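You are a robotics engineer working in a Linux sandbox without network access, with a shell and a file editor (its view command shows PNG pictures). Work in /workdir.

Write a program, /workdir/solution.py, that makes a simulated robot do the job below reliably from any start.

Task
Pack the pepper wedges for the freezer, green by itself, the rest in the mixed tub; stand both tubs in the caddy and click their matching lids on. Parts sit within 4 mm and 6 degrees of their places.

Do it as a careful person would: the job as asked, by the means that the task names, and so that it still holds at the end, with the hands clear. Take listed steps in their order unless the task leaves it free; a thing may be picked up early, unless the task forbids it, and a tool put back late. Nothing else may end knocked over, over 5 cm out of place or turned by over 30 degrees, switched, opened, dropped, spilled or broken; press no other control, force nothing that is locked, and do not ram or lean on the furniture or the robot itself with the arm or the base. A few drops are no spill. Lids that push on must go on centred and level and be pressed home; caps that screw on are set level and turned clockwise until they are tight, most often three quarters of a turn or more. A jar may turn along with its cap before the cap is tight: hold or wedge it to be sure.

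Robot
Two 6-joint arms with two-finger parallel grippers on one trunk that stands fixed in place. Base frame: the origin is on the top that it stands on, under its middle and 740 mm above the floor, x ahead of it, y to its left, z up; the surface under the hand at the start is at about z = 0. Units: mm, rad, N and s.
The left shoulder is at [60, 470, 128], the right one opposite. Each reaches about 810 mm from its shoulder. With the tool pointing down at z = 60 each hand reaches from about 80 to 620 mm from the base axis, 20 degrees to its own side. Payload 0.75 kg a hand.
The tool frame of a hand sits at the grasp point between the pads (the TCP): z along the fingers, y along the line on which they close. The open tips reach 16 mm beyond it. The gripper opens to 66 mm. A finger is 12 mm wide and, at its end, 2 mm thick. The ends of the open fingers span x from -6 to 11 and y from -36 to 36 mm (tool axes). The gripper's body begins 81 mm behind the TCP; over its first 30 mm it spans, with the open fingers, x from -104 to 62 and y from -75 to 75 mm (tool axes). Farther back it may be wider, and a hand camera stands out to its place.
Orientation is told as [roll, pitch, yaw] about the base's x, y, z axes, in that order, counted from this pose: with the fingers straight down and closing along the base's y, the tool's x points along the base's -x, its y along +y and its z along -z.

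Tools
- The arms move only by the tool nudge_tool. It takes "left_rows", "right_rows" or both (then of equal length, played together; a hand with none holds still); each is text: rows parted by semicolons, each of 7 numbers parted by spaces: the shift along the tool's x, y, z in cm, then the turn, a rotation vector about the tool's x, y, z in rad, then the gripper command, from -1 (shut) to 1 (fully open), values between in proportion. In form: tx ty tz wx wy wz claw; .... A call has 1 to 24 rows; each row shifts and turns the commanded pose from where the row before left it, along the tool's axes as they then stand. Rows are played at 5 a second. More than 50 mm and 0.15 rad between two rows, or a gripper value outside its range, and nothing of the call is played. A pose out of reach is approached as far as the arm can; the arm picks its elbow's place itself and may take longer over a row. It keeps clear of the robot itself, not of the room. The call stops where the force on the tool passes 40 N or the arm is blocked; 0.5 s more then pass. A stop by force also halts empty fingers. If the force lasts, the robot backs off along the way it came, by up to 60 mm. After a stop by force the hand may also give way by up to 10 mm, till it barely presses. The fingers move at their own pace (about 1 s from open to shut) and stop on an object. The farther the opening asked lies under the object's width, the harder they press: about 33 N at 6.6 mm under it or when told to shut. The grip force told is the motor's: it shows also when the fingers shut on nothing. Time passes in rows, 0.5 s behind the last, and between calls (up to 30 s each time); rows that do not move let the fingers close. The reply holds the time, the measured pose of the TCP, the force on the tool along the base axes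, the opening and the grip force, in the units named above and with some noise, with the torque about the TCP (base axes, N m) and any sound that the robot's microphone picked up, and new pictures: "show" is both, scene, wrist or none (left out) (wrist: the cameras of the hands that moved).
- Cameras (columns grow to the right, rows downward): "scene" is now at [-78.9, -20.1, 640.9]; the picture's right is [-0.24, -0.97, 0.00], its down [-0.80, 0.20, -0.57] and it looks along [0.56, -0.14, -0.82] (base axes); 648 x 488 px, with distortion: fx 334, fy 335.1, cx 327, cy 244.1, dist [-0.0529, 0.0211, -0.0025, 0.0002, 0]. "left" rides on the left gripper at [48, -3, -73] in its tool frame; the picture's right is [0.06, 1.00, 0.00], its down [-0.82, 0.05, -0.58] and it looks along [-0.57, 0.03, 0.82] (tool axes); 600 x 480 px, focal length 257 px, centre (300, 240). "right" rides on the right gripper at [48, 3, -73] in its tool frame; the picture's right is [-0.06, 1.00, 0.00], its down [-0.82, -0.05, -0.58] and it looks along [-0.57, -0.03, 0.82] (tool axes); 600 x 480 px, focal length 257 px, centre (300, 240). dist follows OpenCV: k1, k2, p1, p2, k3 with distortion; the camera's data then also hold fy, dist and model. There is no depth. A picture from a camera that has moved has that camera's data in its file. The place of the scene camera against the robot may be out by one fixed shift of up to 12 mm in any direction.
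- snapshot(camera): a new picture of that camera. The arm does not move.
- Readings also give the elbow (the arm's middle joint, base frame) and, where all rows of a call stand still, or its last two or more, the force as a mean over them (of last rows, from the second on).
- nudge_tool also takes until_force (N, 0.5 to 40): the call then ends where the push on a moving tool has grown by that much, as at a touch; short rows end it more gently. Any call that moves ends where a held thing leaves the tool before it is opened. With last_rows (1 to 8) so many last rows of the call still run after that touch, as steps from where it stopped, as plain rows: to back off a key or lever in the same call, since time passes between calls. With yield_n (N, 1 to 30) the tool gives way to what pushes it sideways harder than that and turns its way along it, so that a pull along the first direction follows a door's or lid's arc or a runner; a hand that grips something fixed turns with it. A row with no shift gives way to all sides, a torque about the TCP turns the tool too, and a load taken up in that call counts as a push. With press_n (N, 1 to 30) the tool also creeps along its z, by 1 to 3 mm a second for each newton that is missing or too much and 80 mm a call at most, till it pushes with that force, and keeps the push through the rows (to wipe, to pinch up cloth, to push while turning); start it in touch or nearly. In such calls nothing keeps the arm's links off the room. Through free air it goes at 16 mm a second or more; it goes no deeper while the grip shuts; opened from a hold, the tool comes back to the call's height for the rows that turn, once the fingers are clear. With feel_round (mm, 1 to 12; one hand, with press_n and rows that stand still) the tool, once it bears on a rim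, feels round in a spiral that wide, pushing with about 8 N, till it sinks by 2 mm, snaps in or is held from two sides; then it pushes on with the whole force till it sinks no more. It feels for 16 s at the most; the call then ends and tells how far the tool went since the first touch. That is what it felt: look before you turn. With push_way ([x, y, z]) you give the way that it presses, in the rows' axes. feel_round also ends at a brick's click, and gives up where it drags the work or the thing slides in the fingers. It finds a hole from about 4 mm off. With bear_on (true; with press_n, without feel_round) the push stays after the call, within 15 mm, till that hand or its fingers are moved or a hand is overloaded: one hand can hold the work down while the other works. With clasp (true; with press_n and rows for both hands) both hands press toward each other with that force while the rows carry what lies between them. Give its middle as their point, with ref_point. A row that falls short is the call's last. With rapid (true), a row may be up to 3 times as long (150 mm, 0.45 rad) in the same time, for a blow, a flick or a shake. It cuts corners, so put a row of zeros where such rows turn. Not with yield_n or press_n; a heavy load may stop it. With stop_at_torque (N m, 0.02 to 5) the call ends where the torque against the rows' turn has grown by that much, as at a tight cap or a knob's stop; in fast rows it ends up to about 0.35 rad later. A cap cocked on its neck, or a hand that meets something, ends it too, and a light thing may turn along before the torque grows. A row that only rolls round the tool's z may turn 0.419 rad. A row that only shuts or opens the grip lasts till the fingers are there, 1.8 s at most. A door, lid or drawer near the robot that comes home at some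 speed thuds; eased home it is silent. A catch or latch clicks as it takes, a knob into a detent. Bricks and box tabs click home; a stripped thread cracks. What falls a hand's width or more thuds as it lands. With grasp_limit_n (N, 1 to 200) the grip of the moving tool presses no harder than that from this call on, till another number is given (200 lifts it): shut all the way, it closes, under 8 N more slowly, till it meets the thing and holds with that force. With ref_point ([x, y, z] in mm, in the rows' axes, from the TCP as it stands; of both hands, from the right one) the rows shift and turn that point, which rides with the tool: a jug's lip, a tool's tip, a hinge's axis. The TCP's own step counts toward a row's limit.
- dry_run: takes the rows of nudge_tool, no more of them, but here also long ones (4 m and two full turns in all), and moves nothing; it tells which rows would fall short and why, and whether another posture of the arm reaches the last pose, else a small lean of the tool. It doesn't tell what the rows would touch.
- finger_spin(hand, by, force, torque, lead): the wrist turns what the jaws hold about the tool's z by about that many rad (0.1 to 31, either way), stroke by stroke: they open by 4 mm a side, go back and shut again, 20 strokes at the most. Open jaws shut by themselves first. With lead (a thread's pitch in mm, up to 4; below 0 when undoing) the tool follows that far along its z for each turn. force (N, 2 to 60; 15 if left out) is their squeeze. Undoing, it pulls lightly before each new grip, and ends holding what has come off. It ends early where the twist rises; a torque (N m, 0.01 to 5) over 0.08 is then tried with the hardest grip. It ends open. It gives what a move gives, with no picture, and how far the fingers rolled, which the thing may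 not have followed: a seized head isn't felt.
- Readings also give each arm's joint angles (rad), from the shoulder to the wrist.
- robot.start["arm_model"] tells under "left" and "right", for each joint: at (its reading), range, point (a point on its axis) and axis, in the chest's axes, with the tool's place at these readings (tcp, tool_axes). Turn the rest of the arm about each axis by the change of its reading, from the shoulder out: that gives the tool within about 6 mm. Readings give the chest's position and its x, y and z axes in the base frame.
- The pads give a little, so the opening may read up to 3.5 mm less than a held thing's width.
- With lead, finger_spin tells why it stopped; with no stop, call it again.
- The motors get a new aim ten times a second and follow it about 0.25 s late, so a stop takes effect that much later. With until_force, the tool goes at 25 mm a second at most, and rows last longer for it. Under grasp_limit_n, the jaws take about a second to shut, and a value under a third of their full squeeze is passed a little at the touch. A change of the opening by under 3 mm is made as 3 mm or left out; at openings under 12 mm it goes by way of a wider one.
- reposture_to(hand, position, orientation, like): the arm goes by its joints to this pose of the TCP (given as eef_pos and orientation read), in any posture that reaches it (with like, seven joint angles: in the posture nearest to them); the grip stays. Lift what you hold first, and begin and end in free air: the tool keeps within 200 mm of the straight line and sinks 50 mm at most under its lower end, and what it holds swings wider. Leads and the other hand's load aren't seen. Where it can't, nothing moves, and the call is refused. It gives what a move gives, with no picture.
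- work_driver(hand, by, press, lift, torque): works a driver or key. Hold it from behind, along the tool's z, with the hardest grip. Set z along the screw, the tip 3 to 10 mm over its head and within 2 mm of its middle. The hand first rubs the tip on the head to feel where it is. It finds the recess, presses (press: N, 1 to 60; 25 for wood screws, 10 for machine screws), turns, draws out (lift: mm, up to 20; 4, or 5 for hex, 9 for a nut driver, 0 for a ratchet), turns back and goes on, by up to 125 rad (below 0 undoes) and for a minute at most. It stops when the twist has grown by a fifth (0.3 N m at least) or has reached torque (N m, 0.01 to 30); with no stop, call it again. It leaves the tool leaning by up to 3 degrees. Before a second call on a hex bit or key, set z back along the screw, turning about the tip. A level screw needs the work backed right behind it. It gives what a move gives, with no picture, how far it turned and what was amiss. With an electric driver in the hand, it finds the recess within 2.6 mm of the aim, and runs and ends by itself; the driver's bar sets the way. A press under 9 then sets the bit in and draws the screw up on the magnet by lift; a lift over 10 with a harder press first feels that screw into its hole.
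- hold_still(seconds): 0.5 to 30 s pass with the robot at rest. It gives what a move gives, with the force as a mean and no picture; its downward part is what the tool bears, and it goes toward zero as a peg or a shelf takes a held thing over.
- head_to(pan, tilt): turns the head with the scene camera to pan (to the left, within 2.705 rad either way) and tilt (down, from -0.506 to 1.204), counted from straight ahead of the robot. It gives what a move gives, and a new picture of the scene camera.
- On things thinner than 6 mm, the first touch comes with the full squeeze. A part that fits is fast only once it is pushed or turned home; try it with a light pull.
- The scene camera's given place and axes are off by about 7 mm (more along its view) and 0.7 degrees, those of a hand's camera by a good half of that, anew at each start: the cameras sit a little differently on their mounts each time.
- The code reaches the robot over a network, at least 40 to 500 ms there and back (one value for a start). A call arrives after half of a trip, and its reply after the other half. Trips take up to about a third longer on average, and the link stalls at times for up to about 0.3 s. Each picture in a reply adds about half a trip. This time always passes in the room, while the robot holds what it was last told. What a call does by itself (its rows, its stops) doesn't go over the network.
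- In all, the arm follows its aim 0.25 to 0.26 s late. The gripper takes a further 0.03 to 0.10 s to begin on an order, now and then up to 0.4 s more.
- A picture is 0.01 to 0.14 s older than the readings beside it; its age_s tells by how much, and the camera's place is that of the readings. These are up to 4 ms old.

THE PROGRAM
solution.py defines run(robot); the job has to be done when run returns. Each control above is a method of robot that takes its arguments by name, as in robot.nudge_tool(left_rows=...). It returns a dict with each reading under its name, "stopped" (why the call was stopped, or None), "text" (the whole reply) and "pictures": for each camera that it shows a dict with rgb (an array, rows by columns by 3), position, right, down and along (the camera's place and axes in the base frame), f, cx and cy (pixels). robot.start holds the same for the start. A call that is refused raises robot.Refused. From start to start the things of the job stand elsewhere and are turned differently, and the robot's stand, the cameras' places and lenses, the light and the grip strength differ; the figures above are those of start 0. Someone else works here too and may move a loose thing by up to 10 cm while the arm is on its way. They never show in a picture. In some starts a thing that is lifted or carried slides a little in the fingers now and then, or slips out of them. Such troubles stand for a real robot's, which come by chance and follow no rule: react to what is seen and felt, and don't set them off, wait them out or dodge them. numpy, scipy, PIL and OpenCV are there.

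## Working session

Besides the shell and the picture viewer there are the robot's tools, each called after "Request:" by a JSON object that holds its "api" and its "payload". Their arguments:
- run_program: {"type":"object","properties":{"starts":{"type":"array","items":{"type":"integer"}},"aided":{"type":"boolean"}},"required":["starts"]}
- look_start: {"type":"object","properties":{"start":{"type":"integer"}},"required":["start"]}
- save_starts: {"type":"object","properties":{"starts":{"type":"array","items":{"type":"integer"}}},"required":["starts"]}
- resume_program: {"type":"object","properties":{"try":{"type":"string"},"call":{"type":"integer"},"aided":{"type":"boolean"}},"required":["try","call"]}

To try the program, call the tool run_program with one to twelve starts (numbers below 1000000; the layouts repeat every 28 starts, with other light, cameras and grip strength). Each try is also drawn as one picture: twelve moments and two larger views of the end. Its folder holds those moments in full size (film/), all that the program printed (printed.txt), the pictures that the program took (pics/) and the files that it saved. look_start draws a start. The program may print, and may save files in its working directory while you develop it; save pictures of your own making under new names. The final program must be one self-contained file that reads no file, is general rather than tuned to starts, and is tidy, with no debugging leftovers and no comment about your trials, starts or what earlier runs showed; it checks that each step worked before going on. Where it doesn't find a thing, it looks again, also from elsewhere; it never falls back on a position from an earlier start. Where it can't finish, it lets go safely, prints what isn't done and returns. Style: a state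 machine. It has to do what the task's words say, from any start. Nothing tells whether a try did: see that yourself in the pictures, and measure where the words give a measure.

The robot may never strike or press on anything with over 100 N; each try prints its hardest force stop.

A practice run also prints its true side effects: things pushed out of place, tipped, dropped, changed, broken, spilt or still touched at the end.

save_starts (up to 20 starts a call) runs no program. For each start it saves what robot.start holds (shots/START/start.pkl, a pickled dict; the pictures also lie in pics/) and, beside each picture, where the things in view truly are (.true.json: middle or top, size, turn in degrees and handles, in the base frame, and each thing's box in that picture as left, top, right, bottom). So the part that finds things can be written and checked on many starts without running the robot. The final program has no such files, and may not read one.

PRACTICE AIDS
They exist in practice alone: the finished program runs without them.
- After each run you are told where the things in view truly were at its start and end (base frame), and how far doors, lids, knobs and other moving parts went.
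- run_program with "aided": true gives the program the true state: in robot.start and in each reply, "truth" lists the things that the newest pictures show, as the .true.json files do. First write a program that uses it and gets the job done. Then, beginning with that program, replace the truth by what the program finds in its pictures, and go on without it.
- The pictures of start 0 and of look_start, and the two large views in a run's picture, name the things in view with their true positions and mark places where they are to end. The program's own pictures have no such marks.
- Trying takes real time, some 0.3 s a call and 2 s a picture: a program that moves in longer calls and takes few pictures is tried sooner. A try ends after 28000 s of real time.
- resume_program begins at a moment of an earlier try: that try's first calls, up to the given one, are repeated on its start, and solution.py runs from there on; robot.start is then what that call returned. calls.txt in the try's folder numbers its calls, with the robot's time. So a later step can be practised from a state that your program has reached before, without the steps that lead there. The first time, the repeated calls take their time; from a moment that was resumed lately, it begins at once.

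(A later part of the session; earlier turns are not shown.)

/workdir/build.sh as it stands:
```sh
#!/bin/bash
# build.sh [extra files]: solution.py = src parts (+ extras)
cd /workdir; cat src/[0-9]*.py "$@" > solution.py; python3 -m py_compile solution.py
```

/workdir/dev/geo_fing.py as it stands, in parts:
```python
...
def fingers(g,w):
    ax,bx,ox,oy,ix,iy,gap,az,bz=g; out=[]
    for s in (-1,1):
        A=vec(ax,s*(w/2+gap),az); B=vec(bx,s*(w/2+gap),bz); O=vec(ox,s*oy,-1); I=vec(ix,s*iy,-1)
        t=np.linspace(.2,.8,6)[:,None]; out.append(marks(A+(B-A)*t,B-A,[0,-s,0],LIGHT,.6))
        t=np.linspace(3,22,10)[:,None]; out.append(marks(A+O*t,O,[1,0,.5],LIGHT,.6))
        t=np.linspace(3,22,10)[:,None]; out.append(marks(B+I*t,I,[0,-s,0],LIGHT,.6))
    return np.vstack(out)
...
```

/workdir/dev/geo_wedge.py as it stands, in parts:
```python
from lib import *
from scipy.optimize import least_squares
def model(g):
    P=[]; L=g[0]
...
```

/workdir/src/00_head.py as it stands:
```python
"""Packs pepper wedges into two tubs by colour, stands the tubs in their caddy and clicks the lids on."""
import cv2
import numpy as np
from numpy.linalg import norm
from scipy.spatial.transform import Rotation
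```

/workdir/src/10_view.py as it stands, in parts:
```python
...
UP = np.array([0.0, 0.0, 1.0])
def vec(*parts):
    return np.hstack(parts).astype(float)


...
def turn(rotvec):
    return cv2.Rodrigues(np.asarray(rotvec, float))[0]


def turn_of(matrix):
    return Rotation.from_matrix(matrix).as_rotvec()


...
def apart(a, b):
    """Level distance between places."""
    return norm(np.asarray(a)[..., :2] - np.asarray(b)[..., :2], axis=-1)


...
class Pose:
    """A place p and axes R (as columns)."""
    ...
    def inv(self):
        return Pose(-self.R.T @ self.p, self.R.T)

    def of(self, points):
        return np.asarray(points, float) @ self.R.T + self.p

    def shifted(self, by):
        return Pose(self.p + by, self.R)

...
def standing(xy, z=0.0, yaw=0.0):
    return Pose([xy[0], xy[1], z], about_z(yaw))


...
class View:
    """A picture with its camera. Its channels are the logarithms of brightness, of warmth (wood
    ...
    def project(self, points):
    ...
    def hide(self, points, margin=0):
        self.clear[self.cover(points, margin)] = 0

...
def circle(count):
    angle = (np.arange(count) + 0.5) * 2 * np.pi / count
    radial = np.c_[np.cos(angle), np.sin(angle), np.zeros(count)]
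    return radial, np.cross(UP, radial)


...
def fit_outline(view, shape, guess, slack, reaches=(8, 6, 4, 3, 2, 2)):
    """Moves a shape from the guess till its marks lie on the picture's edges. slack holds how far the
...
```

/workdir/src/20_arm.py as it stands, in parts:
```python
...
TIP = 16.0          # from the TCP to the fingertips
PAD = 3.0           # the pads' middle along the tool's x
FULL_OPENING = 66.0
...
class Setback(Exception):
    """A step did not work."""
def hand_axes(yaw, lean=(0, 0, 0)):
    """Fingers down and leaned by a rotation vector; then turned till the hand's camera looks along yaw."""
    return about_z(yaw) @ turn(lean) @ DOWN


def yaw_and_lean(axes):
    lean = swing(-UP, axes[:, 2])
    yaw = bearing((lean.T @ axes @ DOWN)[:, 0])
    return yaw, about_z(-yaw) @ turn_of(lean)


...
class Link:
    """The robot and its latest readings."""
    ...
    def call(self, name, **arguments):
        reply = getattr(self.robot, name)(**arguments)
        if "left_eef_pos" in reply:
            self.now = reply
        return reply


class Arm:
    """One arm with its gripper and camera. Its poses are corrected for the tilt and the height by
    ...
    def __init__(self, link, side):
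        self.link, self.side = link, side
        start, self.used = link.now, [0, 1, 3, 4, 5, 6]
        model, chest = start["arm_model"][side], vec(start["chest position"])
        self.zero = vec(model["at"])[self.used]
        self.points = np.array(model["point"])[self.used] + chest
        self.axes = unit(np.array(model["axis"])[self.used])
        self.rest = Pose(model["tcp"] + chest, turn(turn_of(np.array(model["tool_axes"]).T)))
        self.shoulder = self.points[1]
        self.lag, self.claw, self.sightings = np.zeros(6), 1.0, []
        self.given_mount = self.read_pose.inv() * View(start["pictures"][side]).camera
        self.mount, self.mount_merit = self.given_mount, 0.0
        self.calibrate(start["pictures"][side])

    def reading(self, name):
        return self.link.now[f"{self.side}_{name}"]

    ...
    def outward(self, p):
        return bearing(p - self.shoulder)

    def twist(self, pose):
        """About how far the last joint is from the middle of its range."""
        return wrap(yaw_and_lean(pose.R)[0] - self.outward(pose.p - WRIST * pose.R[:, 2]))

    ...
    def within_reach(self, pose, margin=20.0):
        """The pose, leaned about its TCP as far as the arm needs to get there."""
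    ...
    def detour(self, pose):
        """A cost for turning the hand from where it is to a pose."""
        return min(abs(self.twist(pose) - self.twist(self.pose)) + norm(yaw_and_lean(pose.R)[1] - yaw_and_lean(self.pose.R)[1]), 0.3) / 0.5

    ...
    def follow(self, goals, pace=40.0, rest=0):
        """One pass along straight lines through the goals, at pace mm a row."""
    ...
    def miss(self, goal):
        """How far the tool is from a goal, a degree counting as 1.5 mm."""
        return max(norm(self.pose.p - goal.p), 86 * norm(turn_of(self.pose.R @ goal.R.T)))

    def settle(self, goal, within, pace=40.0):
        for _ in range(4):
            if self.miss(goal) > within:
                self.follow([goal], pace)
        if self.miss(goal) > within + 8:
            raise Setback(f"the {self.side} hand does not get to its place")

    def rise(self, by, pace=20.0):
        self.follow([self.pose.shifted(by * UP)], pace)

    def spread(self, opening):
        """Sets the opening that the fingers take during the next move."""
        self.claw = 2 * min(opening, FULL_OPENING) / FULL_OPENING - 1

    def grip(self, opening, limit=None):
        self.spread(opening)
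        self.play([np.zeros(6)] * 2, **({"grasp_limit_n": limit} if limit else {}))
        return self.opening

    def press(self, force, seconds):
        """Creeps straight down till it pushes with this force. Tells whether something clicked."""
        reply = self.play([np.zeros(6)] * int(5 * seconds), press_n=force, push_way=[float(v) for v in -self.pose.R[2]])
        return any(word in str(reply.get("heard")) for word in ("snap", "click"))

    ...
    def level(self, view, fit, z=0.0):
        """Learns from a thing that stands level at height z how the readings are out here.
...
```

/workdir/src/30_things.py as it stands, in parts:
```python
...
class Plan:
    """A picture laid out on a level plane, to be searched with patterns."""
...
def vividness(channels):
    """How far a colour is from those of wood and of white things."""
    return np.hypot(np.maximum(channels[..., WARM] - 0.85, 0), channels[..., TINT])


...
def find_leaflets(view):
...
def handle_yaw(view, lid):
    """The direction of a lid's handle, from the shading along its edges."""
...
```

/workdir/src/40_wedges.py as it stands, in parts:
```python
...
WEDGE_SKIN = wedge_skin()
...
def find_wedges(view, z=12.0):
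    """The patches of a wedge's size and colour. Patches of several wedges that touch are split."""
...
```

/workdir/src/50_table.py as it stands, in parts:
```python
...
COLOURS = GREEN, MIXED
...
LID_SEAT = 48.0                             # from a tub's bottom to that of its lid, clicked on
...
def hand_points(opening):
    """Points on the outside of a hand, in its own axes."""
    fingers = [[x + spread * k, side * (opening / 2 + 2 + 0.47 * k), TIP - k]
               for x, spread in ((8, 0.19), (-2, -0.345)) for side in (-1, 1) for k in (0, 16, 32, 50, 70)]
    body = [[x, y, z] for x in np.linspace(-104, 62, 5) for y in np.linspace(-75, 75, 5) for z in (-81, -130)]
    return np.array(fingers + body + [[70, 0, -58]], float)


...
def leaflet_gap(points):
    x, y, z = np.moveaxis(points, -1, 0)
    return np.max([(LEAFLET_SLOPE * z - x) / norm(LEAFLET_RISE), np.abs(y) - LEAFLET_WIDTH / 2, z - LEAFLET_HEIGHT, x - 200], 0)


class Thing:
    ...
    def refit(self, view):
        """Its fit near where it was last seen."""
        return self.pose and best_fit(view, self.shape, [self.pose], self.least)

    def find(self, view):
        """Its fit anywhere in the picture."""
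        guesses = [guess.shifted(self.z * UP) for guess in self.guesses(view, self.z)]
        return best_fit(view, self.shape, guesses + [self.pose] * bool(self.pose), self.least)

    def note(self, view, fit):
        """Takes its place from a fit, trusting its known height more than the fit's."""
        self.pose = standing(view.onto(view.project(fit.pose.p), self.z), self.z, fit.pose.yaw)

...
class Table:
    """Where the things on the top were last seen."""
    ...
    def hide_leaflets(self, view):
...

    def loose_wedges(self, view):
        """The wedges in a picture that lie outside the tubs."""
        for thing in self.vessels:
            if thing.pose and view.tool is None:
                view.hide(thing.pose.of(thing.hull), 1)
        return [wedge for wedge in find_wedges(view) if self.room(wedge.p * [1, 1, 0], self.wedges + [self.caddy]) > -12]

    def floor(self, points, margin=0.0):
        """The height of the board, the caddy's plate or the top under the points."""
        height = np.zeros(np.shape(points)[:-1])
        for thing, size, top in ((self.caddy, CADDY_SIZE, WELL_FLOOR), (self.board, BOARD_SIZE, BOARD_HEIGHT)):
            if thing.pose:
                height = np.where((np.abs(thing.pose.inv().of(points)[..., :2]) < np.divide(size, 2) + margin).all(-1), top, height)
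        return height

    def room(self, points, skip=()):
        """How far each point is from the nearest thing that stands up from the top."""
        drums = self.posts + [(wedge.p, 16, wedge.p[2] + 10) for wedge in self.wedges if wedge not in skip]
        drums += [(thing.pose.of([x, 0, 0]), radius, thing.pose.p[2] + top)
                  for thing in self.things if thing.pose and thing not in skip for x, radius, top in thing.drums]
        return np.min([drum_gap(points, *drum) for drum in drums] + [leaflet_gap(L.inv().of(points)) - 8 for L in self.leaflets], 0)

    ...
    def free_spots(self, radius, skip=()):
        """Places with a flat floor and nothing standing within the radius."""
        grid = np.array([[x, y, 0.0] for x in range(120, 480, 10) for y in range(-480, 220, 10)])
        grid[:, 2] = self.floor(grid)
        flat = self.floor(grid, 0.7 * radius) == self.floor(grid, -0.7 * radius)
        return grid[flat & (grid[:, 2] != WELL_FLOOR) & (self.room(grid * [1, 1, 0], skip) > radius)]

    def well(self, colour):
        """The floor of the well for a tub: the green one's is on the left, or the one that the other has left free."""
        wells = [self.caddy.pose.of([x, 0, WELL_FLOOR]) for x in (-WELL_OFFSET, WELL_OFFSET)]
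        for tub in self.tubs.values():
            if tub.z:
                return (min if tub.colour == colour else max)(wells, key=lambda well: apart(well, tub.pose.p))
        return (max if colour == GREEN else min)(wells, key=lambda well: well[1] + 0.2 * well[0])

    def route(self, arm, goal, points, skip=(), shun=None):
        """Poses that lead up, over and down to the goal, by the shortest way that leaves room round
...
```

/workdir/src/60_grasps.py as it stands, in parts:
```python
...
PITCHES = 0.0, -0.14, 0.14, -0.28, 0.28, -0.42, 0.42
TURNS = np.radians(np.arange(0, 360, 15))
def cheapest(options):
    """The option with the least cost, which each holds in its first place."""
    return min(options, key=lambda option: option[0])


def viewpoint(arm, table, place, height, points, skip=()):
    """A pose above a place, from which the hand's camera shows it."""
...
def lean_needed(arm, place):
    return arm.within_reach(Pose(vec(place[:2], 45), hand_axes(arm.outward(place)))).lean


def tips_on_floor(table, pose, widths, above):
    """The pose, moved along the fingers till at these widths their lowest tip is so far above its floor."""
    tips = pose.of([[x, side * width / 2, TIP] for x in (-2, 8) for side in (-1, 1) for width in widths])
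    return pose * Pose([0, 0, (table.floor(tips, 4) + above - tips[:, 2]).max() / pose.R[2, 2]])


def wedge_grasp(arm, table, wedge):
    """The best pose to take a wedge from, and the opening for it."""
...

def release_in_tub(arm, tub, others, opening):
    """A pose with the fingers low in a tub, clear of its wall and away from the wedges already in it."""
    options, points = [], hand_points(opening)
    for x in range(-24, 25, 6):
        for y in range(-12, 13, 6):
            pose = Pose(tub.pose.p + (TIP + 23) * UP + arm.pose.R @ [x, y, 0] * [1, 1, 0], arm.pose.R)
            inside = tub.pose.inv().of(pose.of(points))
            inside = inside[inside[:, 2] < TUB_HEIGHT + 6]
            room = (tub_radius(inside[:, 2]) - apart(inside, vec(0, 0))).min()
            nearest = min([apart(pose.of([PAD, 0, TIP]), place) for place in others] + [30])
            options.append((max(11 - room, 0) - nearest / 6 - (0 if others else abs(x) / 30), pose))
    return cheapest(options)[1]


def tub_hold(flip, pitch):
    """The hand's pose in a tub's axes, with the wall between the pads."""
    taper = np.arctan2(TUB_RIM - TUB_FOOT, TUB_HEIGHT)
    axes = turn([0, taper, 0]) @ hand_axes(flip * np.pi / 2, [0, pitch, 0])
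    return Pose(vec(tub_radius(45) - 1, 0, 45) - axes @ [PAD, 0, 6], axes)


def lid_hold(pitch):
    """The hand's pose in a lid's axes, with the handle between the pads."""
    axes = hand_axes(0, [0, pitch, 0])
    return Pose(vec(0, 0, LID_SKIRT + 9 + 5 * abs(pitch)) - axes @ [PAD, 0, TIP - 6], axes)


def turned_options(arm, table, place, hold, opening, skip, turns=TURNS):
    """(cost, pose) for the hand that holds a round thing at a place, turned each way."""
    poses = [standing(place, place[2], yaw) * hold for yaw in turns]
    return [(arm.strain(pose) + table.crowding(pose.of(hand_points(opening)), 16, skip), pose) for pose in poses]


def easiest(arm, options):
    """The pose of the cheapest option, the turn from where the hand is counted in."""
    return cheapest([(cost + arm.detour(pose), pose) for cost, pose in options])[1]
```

```bash
cd /workdir && python3 - <<'EOF'
p='src/50_table.py'; s=open(p).read()
a=s.index('    def loose_wedges'); b=s.index('    def floor(')
s=s[:a]+'''    def loose_wedges(self, view):
        """The wedges in a picture that lie outside the tubs."""
        vessels = [thing for thing in self.vessels if thing.pose]
        if view.tool is None:
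            for thing in vessels:
                view.hide(thing.pose.of(thing.hull), 1)
        return [wedge for wedge in find_wedges(view) if all(apart(wedge.p, thing.pose.p) > 45 for thing in vessels)
                and all(leaflet_gap(leaflet.inv().of(wedge.p)) > -10 for leaflet in self.leaflets)]

'''+s[b:]
open(p,'w').write(s)
p='src/00_head.py'; s=open(p).read()
s=s.replace('from scipy.spatial','from scipy.optimize import least_squares\nfrom scipy.spatial')
open(p,'w').write(s)
EOF
cat > src/70_job.py <<'EOF'


# ----------------------------------------------------------------------------- the job

WEDGES_EACH = 3         # by the leaflet
HEAD_PANS, HEAD_TILT = (-0.2, -0.65, 0.3), 0.95
SOFT_GRIP, FIRM_GRIP = 6, 200
MOST_SETBACKS = 30


def camera_error(view, places, pixels):
    """The shift and turn of a camera under which known places fall on their pixels."""
    given = view.camera

    def error(change):
        return Pose(12 * change[:3], turn(0.014 * change[3:]))

    def misses(change):
        view.camera = given * error(change)
        return np.r_[(view.project(places) - pixels).ravel() / 2, change / 1.5]

    change = least_squares(misses, np.zeros(6), loss="soft_l1").x
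    view.camera = given
    return error(change)


class Load:
    """What a hand holds: the thing, its pose in the hand's axes, and the width at which it was gripped."""

    def __init__(self, arm, thing, pose):
        self.thing, self.held, self.width = thing, arm.pose.inv() * pose, arm.opening

    @property
    def points(self):
        return self.held.of(WEDGE_SKIN[::4] if isinstance(self.thing, Wedge) else self.thing.hull)


class Job:
    """The state machine. Each state is a method that does one step, checks it and gives the next state."""

    def __init__(self, robot):
        self.link = Link(robot)
        self.left, self.right = Arm(self.link, "left"), Arm(self.link, "right")
        self.table = Table([self.left.shoulder, self.right.shoulder])
        self.arm, self.load, self.wedge, self.colour = self.right, None, None, GREEN
        self.packed, self.dismissed = {colour: 0 for colour in COLOURS}, []
        self.scene_error, self.landmarks = None, {}
        self.lid_hand, self.lid_pitch = None, 0.0
        self.surveyed, self.searches, self.setbacks = False, 0, 0

    def run(self):
        state = self.survey
        while state:
            try:
                state = state()
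            except (Setback, self.link.robot.Refused) as trouble:
                print(f"Setback: {trouble}")
                self.setbacks += 1
                state = self.recover if self.setbacks <= MOST_SETBACKS + 3 else self.report

    # ------------------------------------------------------------------------- moving and looking

    @property
    def points(self):
        """Points round the working hand and its load."""
        opening = max(self.arm.opening, (self.arm.claw + 1) * FULL_OPENING / 2)
        return np.vstack([hand_points(opening)] + ([self.load.points] if self.load else []))

    @property
    def carried(self):
        return [self.load.thing] if self.load else []

    def travel(self, goal):
        wedge = self.load and isinstance(self.load.thing, Wedge) and self.load.thing
        shun = next((tub.pose.p for tub in self.table.tubs.values() if wedge and tub.colour != wedge.colour), None)
        self.arm.follow(self.table.route(self.arm, goal, self.points, self.carried, shun), 30 if self.load else 45)

    def park(self):
        home = Pose([280, np.sign(self.arm.shoulder[1]) * 490, 260], hand_axes(0))
        if self.arm.miss(home) > 30:
            self.travel(home)

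    def use(self, arm):
        """Makes an arm the working one, the other being out of its way."""
        self.arm = self.left if arm is self.right else self.right
        self.park()
        self.arm = arm

    def look(self):
        view = self.arm.look()
        self.table.hide_leaflets(view)
        if self.load and isinstance(self.load.thing, Wedge):
            view.hide(view.tool.of(self.load.points), 14)
        return view

    def look_from_above(self, place, height):
        self.travel(viewpoint(self.arm, self.table, place, height, self.points, self.carried))
        return self.look()

    def sight(self, view, thing):
        """Notes a thing's pose from a hand's picture. Tells whether it was close enough to be exact."""
        fit = thing.find(view)
        if not fit:
            raise Setback(f"the {thing.name} is not where it was")
        if apart(fit.pose.p, view.tool.p) > 75:
            thing.note(view, fit)
            return False
        pose = self.arm.level(view, fit, thing.z)
        thing.pose = standing(pose.p, pose.p[2], pose.yaw)
        return True

    def inspect(self, thing, height):
        """Goes above a thing, following it if it has been moved, and gives the picture that shows it."""
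        for _ in range(3):
            view = self.look_from_above(thing.pose.p, height)
            if self.sight(view, thing):
                return view
        raise Setback(f"the {thing.name} is not in clear view")

    def approach(self, view, plan, standoff):
        """Takes the open hand to the grasp that plan(view) gives, once a look from just before it agrees."""
        for looks in range(5):
            grasp = plan(view)
            if looks and self.arm.miss(grasp * Pose([0, 0, -standoff])) < 14:
                self.arm.settle(grasp * Pose([0, 0, -standoff / 2]), 2.5, 20)
                self.arm.follow([grasp], 12)
                if self.arm.pose.p[2] - grasp.p[2] > 7:
                    raise Setback("a finger came down on something")
                self.arm.settle(grasp, 3.5)
                return
            self.travel(grasp * Pose([0, 0, -standoff]))
            view = self.look()
        raise Setback("the grasp keeps shifting")

    def take(self, thing, force, least, most):
        """Shuts the fingers on a thing and lifts it clear."""
        if not least < self.arm.grip(0, force) < most:
            raise Setback(f"the fingers shut at {self.arm.opening:.0f} mm")
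        self.load, self.surveyed = Load(self.arm, thing, thing.pose), False
        self.arm.rise(30, 12)
        self.check_load()

    def check_load(self):
        if self.arm.opening < self.load.width / 3:
            self.load = None
            raise Setback("the load has slipped out")

    def let_go(self, spare, rise):
        self.arm.grip(self.arm.opening + spare)
        self.load = None
        self.arm.follow([self.arm.pose * Pose([0, 0, -rise])], 15)

    # ------------------------------------------------------------------------- states: finding things

    def survey(self):
        """Finds everything with the head's camera, both hands out of the way."""
        table = self.table
        self.use(self.right)
        self.park()
        missing, wedges = [thing for thing in table.things if not self.covered(thing)], None
        for pan in HEAD_PANS:
            view = View(self.link.call("head_to", pan=pan, tilt=HEAD_TILT)["pictures"]["scene"])
            if self.landmarks and not self.scene_error:
                self.scene_error, table.leaflets = self.register(view), []
            view.camera = view.camera * (self.scene_error or Pose([0, 0, 0]))
            table.leaflets = table.leaflets or find_leaflets(view)
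            table.hide_leaflets(view)
            for thing in list(missing):
                fit = thing.find(view)
                if fit:
                    thing.note(view, fit)
                    missing.remove(thing)
            if wedges is None:
                wedges = table.loose_wedges(view)
            if table.leaflets and not missing:
                break
        table.wedges = [wedge for wedge in wedges if sum(apart(wedge.p, place) < 25 for place in self.dismissed) < 2]
        self.surveyed = True
        if any(not thing.pose for thing in table.things[1:]):
            return self.search if self.searches < 2 else self.report
        return self.choose if self.scene_error else self.measure

    def covered(self, thing):
        """Whether a thing is hard to see from the head for what has been put on it."""
        lids, tubs = self.table.lids.values(), self.table.tubs.values()
        return thing in tubs and self.table.lids[thing.colour].z > 0 or thing is self.table.caddy and any(lid.z for lid in lids)

    def register(self, view):
        """How the head's camera is out, going by the places that the hands have measured."""
        self.table.hide_leaflets(view)
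        fits = [(place, thing.find(view)) for thing, place in self.landmarks.items()]
        pairs = [(place, view.project(fit.pose.p)) for place, fit in fits if fit and apart(place, fit.pose.p) < 70]
        return camera_error(view, *map(np.array, zip(*pairs))) if pairs else Pose([0, 0, 0])

    def measure(self):
        """Looks at the large things from close by, which also shows how the arms' readings are out."""
        for thing in (self.table.board, self.table.caddy, *self.table.tubs.values()):
            if thing.pose and thing not in self.landmarks:
                self.use(self.left if thing is self.table.board else self.right)
                self.inspect(thing, 135)
                self.landmarks[thing] = thing.pose.p
        return self.survey

    def search(self):
        """Looks for what is missing from all over the table, with the hands' cameras."""
        table, self.searches = self.table, self.searches + 1
        for arm, places in ((self.left, ((200, 280), (380, 200), (200, 60))),
                            (self.right, ((200, -80), (380, -100), (250, -300), (460, -450)))):
            self.use(arm)
            arm.spread(FULL_OPENING)
            for place in places:
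                view = self.look_from_above(vec(place, 0), 190 + 30 * self.searches)
                for thing in table.things:
                    fit = not thing.pose and thing.find(view)
                    if fit:
                        thing.note(view, fit)
                table.wedges += [wedge for wedge in table.loose_wedges(view) if wedge.whole and apart(wedge.p, view.tool.p) < 220
                                 and all(apart(wedge.p, other.p) > 35 for other in table.wedges)]
        return self.choose if self.scene_error else self.survey

    def choose(self):
        """Picks the next step: the wedges first, then the tubs, then the lids."""
        table = self.table
        wedges = [wedge for wedge in table.wedges if not table.lids[wedge.colour].z]
        if wedges:
            direct = [wedge for wedge in wedges if lean_needed(self.right, wedge.p) < max(0.17, lean_needed(self.left, wedge.p) + 0.07)]
            far = [wedge for wedge in wedges if wedge not in direct]
            relay = far and (not direct or self.arm is self.left and self.relay_spot() is not None)
            self.wedge = max(far if relay else direct, key=lambda wedge: table.room(wedge.p * [1, 1, 0], [wedge]))
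            self.use(self.left if relay else self.right)
            return self.pick_wedge
        if not self.surveyed:
            return self.survey
        if min(self.packed.values()) < WEDGES_EACH and self.searches < 2 and not any(lid.z for lid in table.lids.values()):
            return self.search
        for things, state in ((table.tubs, self.pick_tub), (table.lids, self.sight_tub)):
            for self.colour in COLOURS:
                if not things[self.colour].z:
                    self.use(self.right)
                    return state
        return self.report

    # ------------------------------------------------------------------------- states: wedges

    def pick_wedge(self):
        arm, table = self.arm, self.table

        def plan(view):
            board = table.board.refit(view) or table.board.find(view)
            if board and board.shown > 0.3 and board.errors[:3].max() < 2:
                pose = arm.level(view, board)
                table.board.pose = standing(pose.p, 0, pose.yaw)
            self.recognise(view)
            grasp, opening = wedge_grasp(arm, table, self.wedge)
            arm.spread(opening)
            return grasp

        arm.spread(46)
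        self.approach(self.look_from_above(self.wedge.p, 105), plan, 42)
        table.wedges.remove(self.wedge)
        self.take(self.wedge, SOFT_GRIP, 3.5, 39)
        return self.drop_wedge if arm is self.right else self.relay_wedge

    def recognise(self, view):
        """Finds the wanted wedge, and those round it, in a hand's picture."""
        table, wanted = self.table, self.wedge
        seen = [wedge for wedge in table.loose_wedges(view) if apart(wedge.p, wanted.p) < 130]
        table.wedges.remove(wanted)
        for wedge in seen:
            floor = table.floor(wedge.p + 9 * circle(8)[0]).mean()
            if wedge.whole:
                wedge.fit(floor)
        alike = [wedge for wedge in seen if wedge.colour == wanted.colour and wedge.misfit < 2.5 and apart(wedge.p, wanted.p) < 35]
        if not alike:
            self.dismissed.append(wanted.p)
            raise Setback("a wedge is not where it was")
        self.wedge = min(alike, key=lambda wedge: apart(wedge.p, wanted.p))
        for wedge in seen:
            if wedge.pose and apart(wedge.p, wanted.p) < 75:
                table.wedges = [other for other in table.wedges if apart(other.p, wedge.p) > 18] + [wedge]

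    def relay_spot(self):
        """A free place that both arms reach, on the board if there is one, or None."""
        spots = self.table.free_spots(34, self.carried)
        costs = sum(np.maximum(apart(spots, arm.shoulder) - 540, 0) / scale for arm, scale in ((self.right, 10), (self.left, 15)))
        costs = costs + np.maximum(205 - spots[:, 0], 0) / 12 + (spots[:, 2] == 0) + apart(spots, vec(250, 0)) / 100
        return spots[np.argmin(costs)] if len(spots) and costs.min() < 8 else None

    def relay_wedge(self):
        """Lays the wedge down where the right hand can take it, turned to suit that hand."""
        arm, wedge, spot = self.arm, self.load.thing, self.relay_spot()
        if spot is None:
            raise Setback("there is no free place to hand a wedge over")
        poses = [arm.within_reach(Pose(spot + 20 * UP, hand_axes(self.right.outward(spot) + yaw))) for yaw in (0, np.pi)]
        goal = tips_on_floor(self.table, min(poses, key=arm.strain), [self.load.width], 3)
        self.travel(goal.shifted(25 * UP))
        arm.settle(goal, 3, 12)
        self.check_load()
        self.let_go(14, 35)
        wedge.p = spot + 8 * UP
        self.table.wedges.append(wedge)
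        return self.choose

    def drop_wedge(self):
        arm, colour = self.arm, self.load.thing.colour
        tub = self.table.tubs[colour]
        before = contents(self.inspect(tub, 125), tub)
        goal = release_in_tub(arm, tub, before, self.load.width + 8)
        arm.settle(goal * Pose([0, 0, -42]), 4, 20)
        arm.follow([goal], 14)
        self.check_load()
        self.let_go(8, 85)
        view = self.look()
        self.sight(view, tub)
        if len(contents(view, tub)) < len(before) + 8:
            raise Setback(f"the wedge does not show in the {tub.name}")
        self.packed[colour] += 1
        return self.choose

    # ------------------------------------------------------------------------- states: tubs

    def pick_tub(self):
        arm, table, tub = self.arm, self.table, self.table.tubs[self.colour]

        def ways(place, hold):
            return turned_options(arm, table, place, hold, 28, [tub])

        def plan(view):
            self.sight(view, tub)
            return easiest(arm, [(cost + crowded(pose), pose) for cost, pose in ways(tub.pose.p, hold)])

        def crowded(pose):
            return 2.0 * (len(inside) and apart(inside, pose.of([PAD, 0, TIP])).min() < 18)

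        arm.spread(40)
        self.inspect(table.caddy, 135)
        view = self.inspect(tub, 125)
        inside = contents(view, tub)
        holds = [(8 * pitch ** 2, tub_hold(flip, pitch)) for flip in (-1, 1) for pitch in PITCHES]
        hold = cheapest([(cost + sum(cheapest(ways(place, hold))[0] for place in (tub.pose.p, table.well(self.colour))), hold)
                         for cost, hold in holds])[1]
        arm.spread(28)
        self.approach(view, plan, 45)
        self.take(tub, FIRM_GRIP, 0.7, 6)
        return self.set_tub

    def refit_load(self, view):
        """Measures how the load lies in the fingers."""
        load = self.load
        fit = fit_outline(view, load.thing.shape, view.tool * load.held, [6, 6, 6, 0.1, 0.1, 0.001], (14, 10, 8, 6, 4, 3, 2, 2))
        if fit.merit < 0.3:
            raise Setback(f"the {load.thing.name} does not show in the hand as it should")
        load.held = view.tool.inv() * fit.pose

    def set_tub(self):
        arm, table, tub = self.arm, self.table, self.load.thing

        def seat():
            return easiest(arm, turned_options(arm, table, table.well(tub.colour), self.load.held.inv(), 20, [tub], nearly(arm, self.load.held)))

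        for looks in range(5):
            goal = seat()
            if looks and arm.miss(goal.shifted(34 * UP)) < 12:
                break
            self.travel(goal.shifted(34 * UP))
            view = self.look()
            self.refit_load(view)
            fit = table.caddy.refit(view)
            if not fit:
                raise Setback("the caddy is not where it was")
            table.caddy.pose = fit.pose
        arm.settle(goal.shifted(24 * UP), 1.5, 12)
        arm.follow([goal.shifted(-2 * UP)], 8)
        self.check_load()
        if arm.pose.p[2] - goal.p[2] > 6:
            raise Setback(f"the {tub.name} does not sink into its well")
        arm.relax()
        tub.pose, tub.z = standing(table.well(tub.colour), WELL_FLOOR), WELL_FLOOR
        self.let_go(18, 40)
        arm.spread(40)
        self.check_seated(self.inspect(tub, 125), tub)
        return self.choose

    def check_seated(self, view, tub):
        caddy, found = self.table.caddy.refit(view), tub.refit(view)
        if caddy and found:
            self.table.caddy.pose = standing(caddy.pose.p, 0, caddy.pose.yaw)
            seated = caddy.pose.inv() * found.pose
            if apart(np.abs(seated.p), vec(WELL_OFFSET, 0)) < 5 and seated.p[2] < WELL_FLOOR + 5 and seated.lean < 0.08:
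                return
        tub.z = 0.0
        raise Setback(f"the {tub.name} does not stand in its well")

    # ------------------------------------------------------------------------- states: lids

    def sight_tub(self):
        """Measures the tub from the pose in which the hand will come back with the lid."""
        arm, table, tub = self.arm, self.table, self.table.tubs[self.colour]
        arm.spread(40)
        for looks in range(5):
            along = table.caddy.pose.yaw + np.array([0, np.pi, np.pi / 2, -np.pi / 2])
            options = [(cost + 8 * pitch ** 2 + 6 * (k > 1), pose.shifted(40 * UP), pitch) for pitch in PITCHES for k, (cost, pose)
                       in enumerate(turned_options(arm, table, tub.pose.p + LID_SEAT * UP, lid_hold(pitch), 30, [tub], along))]
            _, hover, self.lid_pitch = cheapest([(cost + arm.detour(pose), pose, pitch) for cost, pose, pitch in options])
            if looks and arm.miss(hover) < 12:
                self.lid_hand = arm.pose
                return self.pick_lid
            self.travel(hover)
            view = self.look()
            if self.sight(view, tub):
                self.check_seated(view, tub)
        raise Setback(f"the {tub.name} keeps shifting")

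    def pick_lid(self):
        arm, table, lid = self.arm, self.table, self.table.lids[self.colour]

        def plan(view):
            if self.sight(view, lid):
                lid.pose = standing(lid.pose.p, lid.pose.p[2], handle_yaw(view, lid.pose))
            ends = lid.pose.yaw + np.array([0, np.pi])
            return easiest(arm, turned_options(arm, table, lid.pose.p, lid_hold(self.lid_pitch), 34, [lid], ends))

        view = self.inspect(lid, 95)
        arm.spread(34)
        self.approach(view, plan, 44)
        lid.pose = standing(lid.pose.p, lid.pose.p[2], yaw_and_lean(arm.pose.R)[0])
        self.take(lid, FIRM_GRIP, 8, 16)
        return self.press_lid

    def press_lid(self):
        arm, table, lid = self.arm, self.table, self.load.thing
        tub = table.tubs[lid.colour]
        self.travel(self.lid_hand)
        self.refit_load(self.look())
        seat = standing(tub.pose.p, tub.pose.p[2] + LID_SEAT, (self.lid_hand * self.load.held).yaw)
        goal = seat * self.load.held.inv()
        for shift in [0 * UP, *(2.5 * circle(6)[0][[0, 3, 1, 4, 2, 5]])]:
            arm.lower(goal.shifted(shift + 9 * UP))
            arm.follow([goal.shifted(shift + 1 * UP)], 5)
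            self.check_load()
            clicked = arm.press(5, 1)
            if not clicked and arm.pose.p[2] - goal.p[2] < 4:
                clicked = arm.press(15, 2) or arm.press(25, 2)
            arm.relax()
            if clicked:
                lid.pose, lid.z = seat, WELL_FLOOR + LID_SEAT
                self.let_go(14, 40)
                return self.check_lid
            arm.rise(22, 12)
        raise Setback(f"the {lid.name} does not click on")

    def check_lid(self):
        lid = self.table.lids[self.colour]
        self.arm.spread(40)
        self.arm.follow([self.lid_hand.shifted(15 * UP)])
        fit = lid.refit(self.look())
        if not fit or abs(fit.pose.p[2] - lid.pose.p[2]) > 4 or fit.pose.lean > 0.06:
            lid.z = 0.0
            raise Setback(f"the {lid.name} does not sit level on its tub")
        return self.choose

    # ------------------------------------------------------------------------- states: trouble, and the end

    def recover(self):
        """Puts down what the hand still holds and gets it clear."""
        arm, self.surveyed = self.arm, False
        if self.load and arm.opening < self.load.width / 3:
            self.load = None
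        if self.load:
            return self.put_down
        if arm.pose.p[2] < 95:
            self.let_go(10, 95 - arm.pose.p[2])
        return self.survey if self.setbacks < MOST_SETBACKS else self.report

    def put_down(self):
        arm, table, load = self.arm, self.table, self.load
        is_wedge = isinstance(load.thing, Wedge)
        spots = table.free_spots(34 if is_wedge else 75, self.carried)
        reach = apart(spots, arm.shoulder)
        spot = spots[np.argmin(apart(spots, arm.pose.p) + 3 * np.abs(reach - np.clip(reach, 250, 500)) + 3 * np.maximum(200 - spots[:, 0], 0))]
        if is_wedge:
            goal = tips_on_floor(table, viewpoint(arm, table, spot, 20, self.points, self.carried), [load.width], 3)
        else:
            goal = easiest(arm, turned_options(arm, table, spot, load.held.inv(), 30, self.carried))
            load.thing.pose, load.thing.z = standing(spot, spot[2]), 0.0
        self.travel(goal.shifted(25 * UP))
        arm.follow([goal], 8)
        arm.relax()
        self.let_go(14, 45)
        return self.recover

    def report(self):
        table = self.table
        undone = [f"{len(table.wedges)} wedges lie loose"] * bool(table.wedges)
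        undone += [f"only {count} wedges were seen into the {colour} tub" for colour, count in self.packed.items() if count < WEDGES_EACH]
        undone += [f"the {tub.name} is not in the caddy" for tub in table.tubs.values() if not tub.z]
        undone += [f"the {lid.name} is not on" for lid in table.lids.values() if not lid.z]
        print("Not done: " + "; ".join(undone) if undone else "Done: both tubs are packed, in the caddy and shut.")


def run(robot):
    Job(robot).run()
EOF
cat >> src/40_wedges.py <<'EOF'


def contents(view, tub):
    """The places, on a 3 mm grid, where a tub's floor is covered with pepper."""
    plan = Plan(view, tub.pose.p[2] + 10, tub.pose.p[:2] + [[-40], [40]])
    return plan.points[plan.known & (vividness(plan.channels) > 0.6) & (apart(plan.points, tub.pose.p) < TUB_FOOT - 2)]
EOF
python3 - <<'EOF'
p='/workdir/src/60_grasps.py'; s=open(p).read()
s=s.replace('''def release_in_tub(arm, tub, others, opening):''','''def release_in_tub(arm, tub, covered, opening):''')
s=s.replace('''            nearest = min([apart(pose.of([PAD, 0, TIP]), place) for place in others] + [30])
            options.append((max(11 - room, 0) - nearest / 6 - (0 if others else abs(x) / 30), pose))
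''','''            beneath = (apart(covered, pose.of([PAD, 0, TIP])) < 19).sum()
            options.append((max(11 - room, 0) + beneath / 15 - abs(x) / 30, pose))
''')
s=s.replace('''def easiest(arm, options):''','''def turns_from(arm, held):
    """The yaws round the circle, beginning with the one that a held thing has now."""
    return (arm.pose * held).yaw + TURNS


def easiest(arm, options):''')
open(p,'w').write(s)
p='/workdir/src/70_job.py'; s=open(p).read()
s=s.replace('nearly(arm, self.load.held)','turns_from(arm, self.load.held)')
open(p,'w').write(s)
p='/workdir/src/20_arm.py'; s=open(p).read()
s=s.replace('''    def rise(self, by, pace=20.0):''','''    def lower(self, goal):
        """Comes down on a goal in steps, so that no joint has to turn back, centring as it goes."""
        for height in (14, 9, 5, 2, 0, 0, 0):
            if height < 2 or self.pose.p[2] > goal.p[2] + height + 2:
                self.follow([goal.shifted(height * UP)], 8)
            if self.pose.p[2] < goal.p[2] + 3 and apart(self.pose.p, goal.p) < 0.8:
                break

    def relax(self):
        """Takes the push off what the hand bears on."""
        self.press(1, 1)
        self.lag = np.zeros(6)

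    def rise(self, by, pace=20.0):''')
open(p,'w').write(s)
EOF
cat > dev/hook.py <<'EOF'


# ===== dev instrumentation (not part of the final program) =====
import pickle as _pk, time as _tm, traceback as _tb
np.set_printoptions(linewidth=200,suppress=True,precision=1)
_LOG=[]; _T={}; _VERB=True
def _P(*a):
    if _VERB: print(*a)
def _truth(name,near=None):
    c=[t for t in _T.get('now',[]) if name in t['name']]
    if near is not None: c.sort(key=lambda t:apart(t['centre'],near))
    return c[0] if c else None
def _wrap(cls,name,after=None,before=None):
    f=getattr(cls,name)
    def g(self,*a,**k):
        b=before and before(self,*a,**k)
        r=f(self,*a,**k)
        if after: after(self,r,b,*a,**k)
        return r
    g.__name__=name; setattr(cls,name,g)
def _call(self,r,b,name,**k):
    _T['n']=_T.get('n',0)+1
    if r.get('truth'): _T['now']=r['truth']
    _LOG.append(dict(n=_T['n'],name=name,args=k,reply={a:v for a,v in r.items() if a!='pictures'}))
    if r.get('stopped') or r.get('heard'): _P('   !',_T['n'],name,r.get('stopped'),r.get('heard'))
_wrap(Link,'call',_call)
for _n in 'survey measure search pick_wedge relay_wedge drop_wedge pick_tub set_tub sight_tub pick_lid press_lid check_lid recover put_down'.split():
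    _wrap(Job,_n,before=lambda self,_n=_n:print(f"[{_T.get('n',0)}] t={self.link.now['t']:.0f} {_n} {self.arm.side}",(self.wedge.colour,self.wedge.p) if _n=='pick_wedge' else ''))
def _follow(self,r,b,goals,*a,**k):
    _LOG[-1]['follow']=(self.side,goals[-1].p,goals[-1].R,self.pose.p,self.pose.R,b)
    _P(f'     {_T["n"]} to',goals[-1].p,len(goals),'miss',self.pose.p-goals[-1].p,'%.1f'%np.degrees(norm(turn_of(self.pose.R@goals[-1].R.T))),'lean %.0f tw %.1f'%(np.degrees(goals[-1].lean),self.twist(goals[-1])),'F',self.reading('force'))
_wrap(Arm,'follow',_follow,lambda self,*a,**k:self.pose.p)
_wrap(Arm,'grip',lambda self,r,b,*a,**k:_P('     grip',a,r))
_wrap(Arm,'press',lambda self,r,b,*a:_P('     press',a,r,'moved',self.pose.p-b,'F',self.reading('force')),lambda self,*a:self.pose.p)
_wrap(Arm,'level',lambda self,r,b,view,fit,*a:_P('     level tilt',np.degrees(self.sightings[-1][3:6]),'rise %.1f'%self.sightings[-1][6],'trust %.0f'%(self.sightings[-1][2]/1000),'merit %.2f'%fit.merit))
def _sight(self,r,b,view,thing):
    t=_truth({'board':'board','caddy':'caddy'}.get(thing.name,'lid' if 'lid' in thing.name else thing.name.replace(' tub',' pepper tub')),thing.pose.p)
    _P('     sight',thing.name,r,thing.pose.p,t and thing.pose.p[:2]-t['centre'][:2])
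_wrap(Job,'sight',_sight)
def _rec(self,r,b,view):
    w=self.wedge; t=_truth('wedge',w.p)
    _P('     wedge',w.p,'axis z %.1f crown z %.1f misfit %.1f'%(w.pose.R[2,1],w.pose.R[2,2],w.misfit),t and (w.p-t['centre'],t['foot_top_z']))
_wrap(Job,'recognise',_rec)
def _refit(self,r,b,view):
    d=b.inv()*self.load.held; _P('     load shift',d.p,np.degrees(turn_of(d.R)))
_wrap(Job,'refit_load',_refit,lambda self,view:self.load.held)
def _survey(self,r,b):
    _P('     wedges',[(w.colour[0],*np.round(w.p[:2]).astype(int).tolist(),_truth('wedge',w.p) and int(apart(w.p,_truth('wedge',w.p)['centre']))) for w in self.table.wedges],'leaflets',[L.p[:2] for L in self.table.leaflets])
_wrap(Job,'survey',_survey)
def run(robot):
    try: Job(robot).run()
    except Exception: print(_tb.format_exc())
    _pk.dump(_LOG,open('log.pkl','wb'))
EOF
./build.sh dev/hook.py
```

```text
(no output)
```

Request:
{"api": "run_program", "payload": {"starts": [0], "aided": true}}

```text
start 0: the program ran to its end; ended at 0 s after 0 calls; force stops 0; side effects: none; picture: runs/013_start0/film.png
truly, at the start (base frame, mm): freezer caddy middle [166.0, -111.0, 11.0], turned 180.0 degrees; green pepper tub middle [156.0, -266.0, 27.0], turned 61.0 degrees; mixed pepper tub middle [327.0, -264.0, 27.0], turned -104.0 degrees; green pepper wedge middle [204.0, 3.0, 12.0], turned -147.0 degrees; green pepper wedge middle [309.0, 240.0, 8.0], turned -129.0 degrees; green pepper wedge middle [392.0, 49.0, 18.0], turned -97.0 degrees; red pepper wedge middle [156.0, 138.0, 8.0], turned 143.0 degrees; orange pepper wedge middle [254.0, 31.0, 18.0], turned -43.0 degrees; yellow pepper wedge middle [401.0, 95.0, 18.0], turned 5.0 degrees; tub lid middle [437.0, -400.0, 13.0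], turned -174.0 degrees; tub lid middle [235.0, -458.0, 13.0], turned -26.0 degrees; small white chopping board middle [313.0, 80.0, 5.0], turned -78.0 degrees; leaflet middle [572.0, -102.0, 133.0], turned -92.0 degrees; rice ball middle [393.0, 329.0, 23.0], turned 50.0 degrees; rice ball middle [323.0, 339.0, 23.0], turned -20.0 degrees; rice ball middle [253.0, 329.0, 23.0], turned -90.0 degrees
truly, at the end (base frame, mm): freezer caddy middle [166.0, -111.0, 11.0], turned 180.0 degrees; green pepper tub middle [156.0, -266.0, 27.0], turned 61.0 degrees; mixed pepper tub middle [327.0, -264.0, 27.0], turned -104.0 degrees; green pepper wedge middle [204.0, 3.0, 12.0], turned -147.0 degrees; green pepper wedge middle [309.0, 240.0, 8.0], turned -129.0 degrees; green pepper wedge middle [392.0, 49.0, 18.0], turned -97.0 degrees; red pepper wedge middle [156.0, 138.0, 8.0], turned 143.0 degrees; orange pepper wedge middle [254.0, 31.0, 18.0], turned -43.0 degrees; yellow pepper wedge middle [401.0, 95.0, 18.0], turned 5.0 degrees; tub lid middle [437.0, -400.0, 13.0], turned -174.0 degrees; tub lid middle [235.0, -458.0, 13.0], turned -26.0 degrees; small white chopping board middle [313.0, 80.0, 5.0], turned -78.0 degrees; leaflet middle [572.0, -102.0, 133.0], turned -92.0 degrees; rice ball middle [393.0, 329.0, 23.0], turned 50.0 degrees; rice ball middle [323.0, 339.0, 23.0], turned -20.0 degrees; rice ball middle [253.0, 329.0, 23.0], turned -90.0 degrees
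[0] t=0 survey right 
Traceback (most recent call last):
  File "solution.py", line 1644, in run
    try: Job(robot).run()
         ~~~~~~~~~~~~~~^^
  File "solution.py", line 1146, in run
    state = state()
  File "solution.py", line 1610, in g
    r=f(self,*a,**k)
  File "solution.py", line 1610, in g
    r=f(self,*a,**k)
  File "solution.py", line 1249, in survey
    self.use(self.right)
    ~~~~~~~~^^^^^^^^^^^^
  File "solution.py", line 1177, in use
    self.park()
    ~~~~~~~~~^^
  File "solution.py", line 1172, in park
    self.travel(home)
    ~~~~~~~~~~~^^^^^^
  File "solution.py", line 1167, in travel
    self.arm.follow(self.table.route(self.arm, goal, self.points, self.carried, shun), 30 if self.load else 45)
                    ~~~~~~~~~~~~~~~~^^^^^^^^^^^^^^^^^^^^^^^^^^^^^^^^^^^^^^^^^^^^^^^^^
  File "solution.py", line 991, in route
    return best + [goal] * (norm(best[-1].p - goal.p) > 0)
                  ~~~~~~~^~~~~~~~~~~~~~~~~~~~~~~~~~~~~~~~~
TypeError: can't multiply sequence by non-int of type 'numpy.bool'
```

```bash
cd /workdir && sed -i 's/return best + \[goal\] \* (norm(best\[-1\].p - goal.p) > 0)/return best + [goal] if best[-1].p[2] > goal.p[2] else best/' src/50_table.py && ./build.sh dev/hook.py && wc -l src/*.py solution.py
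```

```text
     7 src/00_head.py
   244 src/10_view.py
   283 src/20_arm.py
   212 src/30_things.py
    86 src/40_wedges.py
   159 src/50_table.py
   100 src/60_grasps.py
   502 src/70_job.py
  1646 solution.py
  3239 total
```

Request:
{"api": "run_program", "payload": {"starts": [0], "aided": true}}

```text
start 0: the program ran to its end; ended at 563 s after 291 calls; force stops 25, the hardest at 73 N; side effects: stuffed leaflet was pushed out of place; tubs leaflet is still touched; picture: runs/014_start0/film.png
truly, at the start (base frame, mm): freezer caddy middle [166.0, -111.0, 11.0], turned 180.0 degrees; green pepper tub middle [156.0, -266.0, 27.0], turned 61.0 degrees; mixed pepper tub middle [327.0, -264.0, 27.0], turned -104.0 degrees; green pepper wedge middle [204.0, 3.0, 12.0], turned -147.0 degrees; green pepper wedge middle [309.0, 240.0, 8.0], turned -129.0 degrees; green pepper wedge middle [392.0, 49.0, 18.0], turned -97.0 degrees; red pepper wedge middle [156.0, 138.0, 8.0], turned 143.0 degrees; orange pepper wedge middle [254.0, 31.0, 18.0], turned -43.0 degrees; yellow pepper wedge middle [401.0, 95.0, 18.0], turned 5.0 degrees; tub lid middle [437.0, -400.0, 13.0], turned -174.0 degrees; tub lid middle [235.0, -458.0, 13.0], turned -26.0 degrees; small white chopping board middle [313.0, 80.0, 5.0], turned -78.0 degrees; leaflet middle [572.0, -102.0, 133.0], turned -92.0 degrees; rice ball middle [393.0, 329.0, 23.0], turned 50.0 degrees; rice ball middle [323.0, 339.0, 23.0], turned -20.0 degrees; rice ball middle [253.0, 329.0, 23.0], turned -90.0 degrees
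truly, at the end (base frame, mm): freezer caddy middle [166.0, -111.0, 11.0], turned 180.0 degrees; green pepper tub middle [157.0, -265.0, 27.0], turned 61.0 degrees; mixed pepper tub middle [327.0, -265.0, 27.0], turned -104.0 degrees; green pepper wedge middle [154.0, -273.0, 12.0], turned -105.0 degrees; green pepper wedge middle [144.0, -256.0, 15.0], turned -154.0 degrees; green pepper wedge middle [182.0, -257.0, 17.0], turned -70.0 degrees; red pepper wedge middle [338.0, -260.0, 19.0], turned 35.0 degrees; orange pepper wedge middle [326.0, -267.0, 12.0], turned -141.0 degrees; yellow pepper wedge middle [309.0, -278.0, 15.0], turned -59.0 degrees; tub lid middle [437.0, -400.0, 13.0], turned -174.0 degrees; tub lid middle [235.0, -458.0, 13.0], turned -26.0 degrees; leaflet middle [618.0, 184.0, 142.0], turned -90.0 degrees; rice ball middle [393.0, 329.0, 23.0], turned 50.0 degrees; small white chopping board middle [313.0, 90.0, 5.0], turned -80.0 degrees; rice ball middle [323.0, 339.0, 23.0], turned -20.0 degrees; oblong plate middle [323.0, 334.0, 6.0], turned -90.0 degrees
 413), ('g', 567, 154, 472), ('g', 595, 186, 514), ('g', 614, 158, 501)] leaflets [array([487.7, 535. ])]
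[284] t=542 pick_wedge left ('green', array([566.6, 153.8,  12. ]))
   ! 285 nudge_tool stopped in row 13 (left hand): the force on the tool passed its limit at 40 N (the readings are from after the stop); the commanded pose is now the measured one None
Setback: the left hand was stopped: stopped in row 13 (left hand): the force on the tool passed its limit at 40 N (the readings are from after the stop); the commanded pose is now the measured one
[285] t=546 recover left 
[285] t=546 survey left 
     286 to [280. 490. 260.] 2 miss [-0.2  4.5  0.3] 1.4 lean 0 tw -0.1 F [9.3, 0.2, 3.0]
     wedges [('m', 617, 78, 438), ('m', 577, 59, 399), ('m', 578, 91, 425), ('g', 617, 161, 505), ('g', 581, 133, 461), ('g', 572, 164, 484), ('g', 648, 316, 654), ('g', 611, 311, 632), ('m', 587, 242, 560), ('m', 615, 265, 594), ('m', 615, 233, 565)] leaflets [array([487.7, 535. ])]
[287] t=550 pick_wedge left ('green', array([617.3, 161.1,  12. ]))
   ! 288 nudge_tool stopped in row 13 (left hand): the force on the tool passed its limit at 40 N (the readings are from after the stop); the commanded pose is now the measured one None
Setback: the left hand was stopped: stopped in row 13 (left hand): the force on the tool passed its limit at 40 N (the readings are from after the stop); the commanded pose is now the measured one
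[288] t=555 recover left 
[288] t=555 survey left 
     289 to [280. 490. 260.] 2 miss [-4.   3.5  0.8] 0.9 lean 0 tw -0.1 F [11.0, 0.5, 5.1]
     wedges [('m', 578, 86, 420), ('m', 617, 74, 435), ('m', 577, 54, 394), ('g', 582, 128, 458), ('g', 618, 157, 501), ('g', 572, 158, 479), ('g', 608, 312, 632), ('g', 642, 306, 642), ('m', 622, 233, 569), ('m', 589, 231, 551), ('m', 611, 260, 587)] leaflets [array([487.7, 535. ])]
[290] t=559 pick_wedge left ('green', array([617.8, 156.7,  12. ]))
   ! 291 nudge_tool stopped in row 14 (left hand): the force on the tool passed its limit at 73 N (the readings are from after the stop); the commanded pose is now the measured one None
Setback: the left hand was stopped: stopped in row 14 (left hand): the force on the tool passed its limit at 73 N (the readings are from after the stop); the commanded pose is now the measured one
[291] t=563 recover left 
Not done: 11 wedges lie loose; the green tub is not in the caddy; the mixed tub is not in the caddy; the green tub's lid is not on; the mixed tub's lid is not on
```

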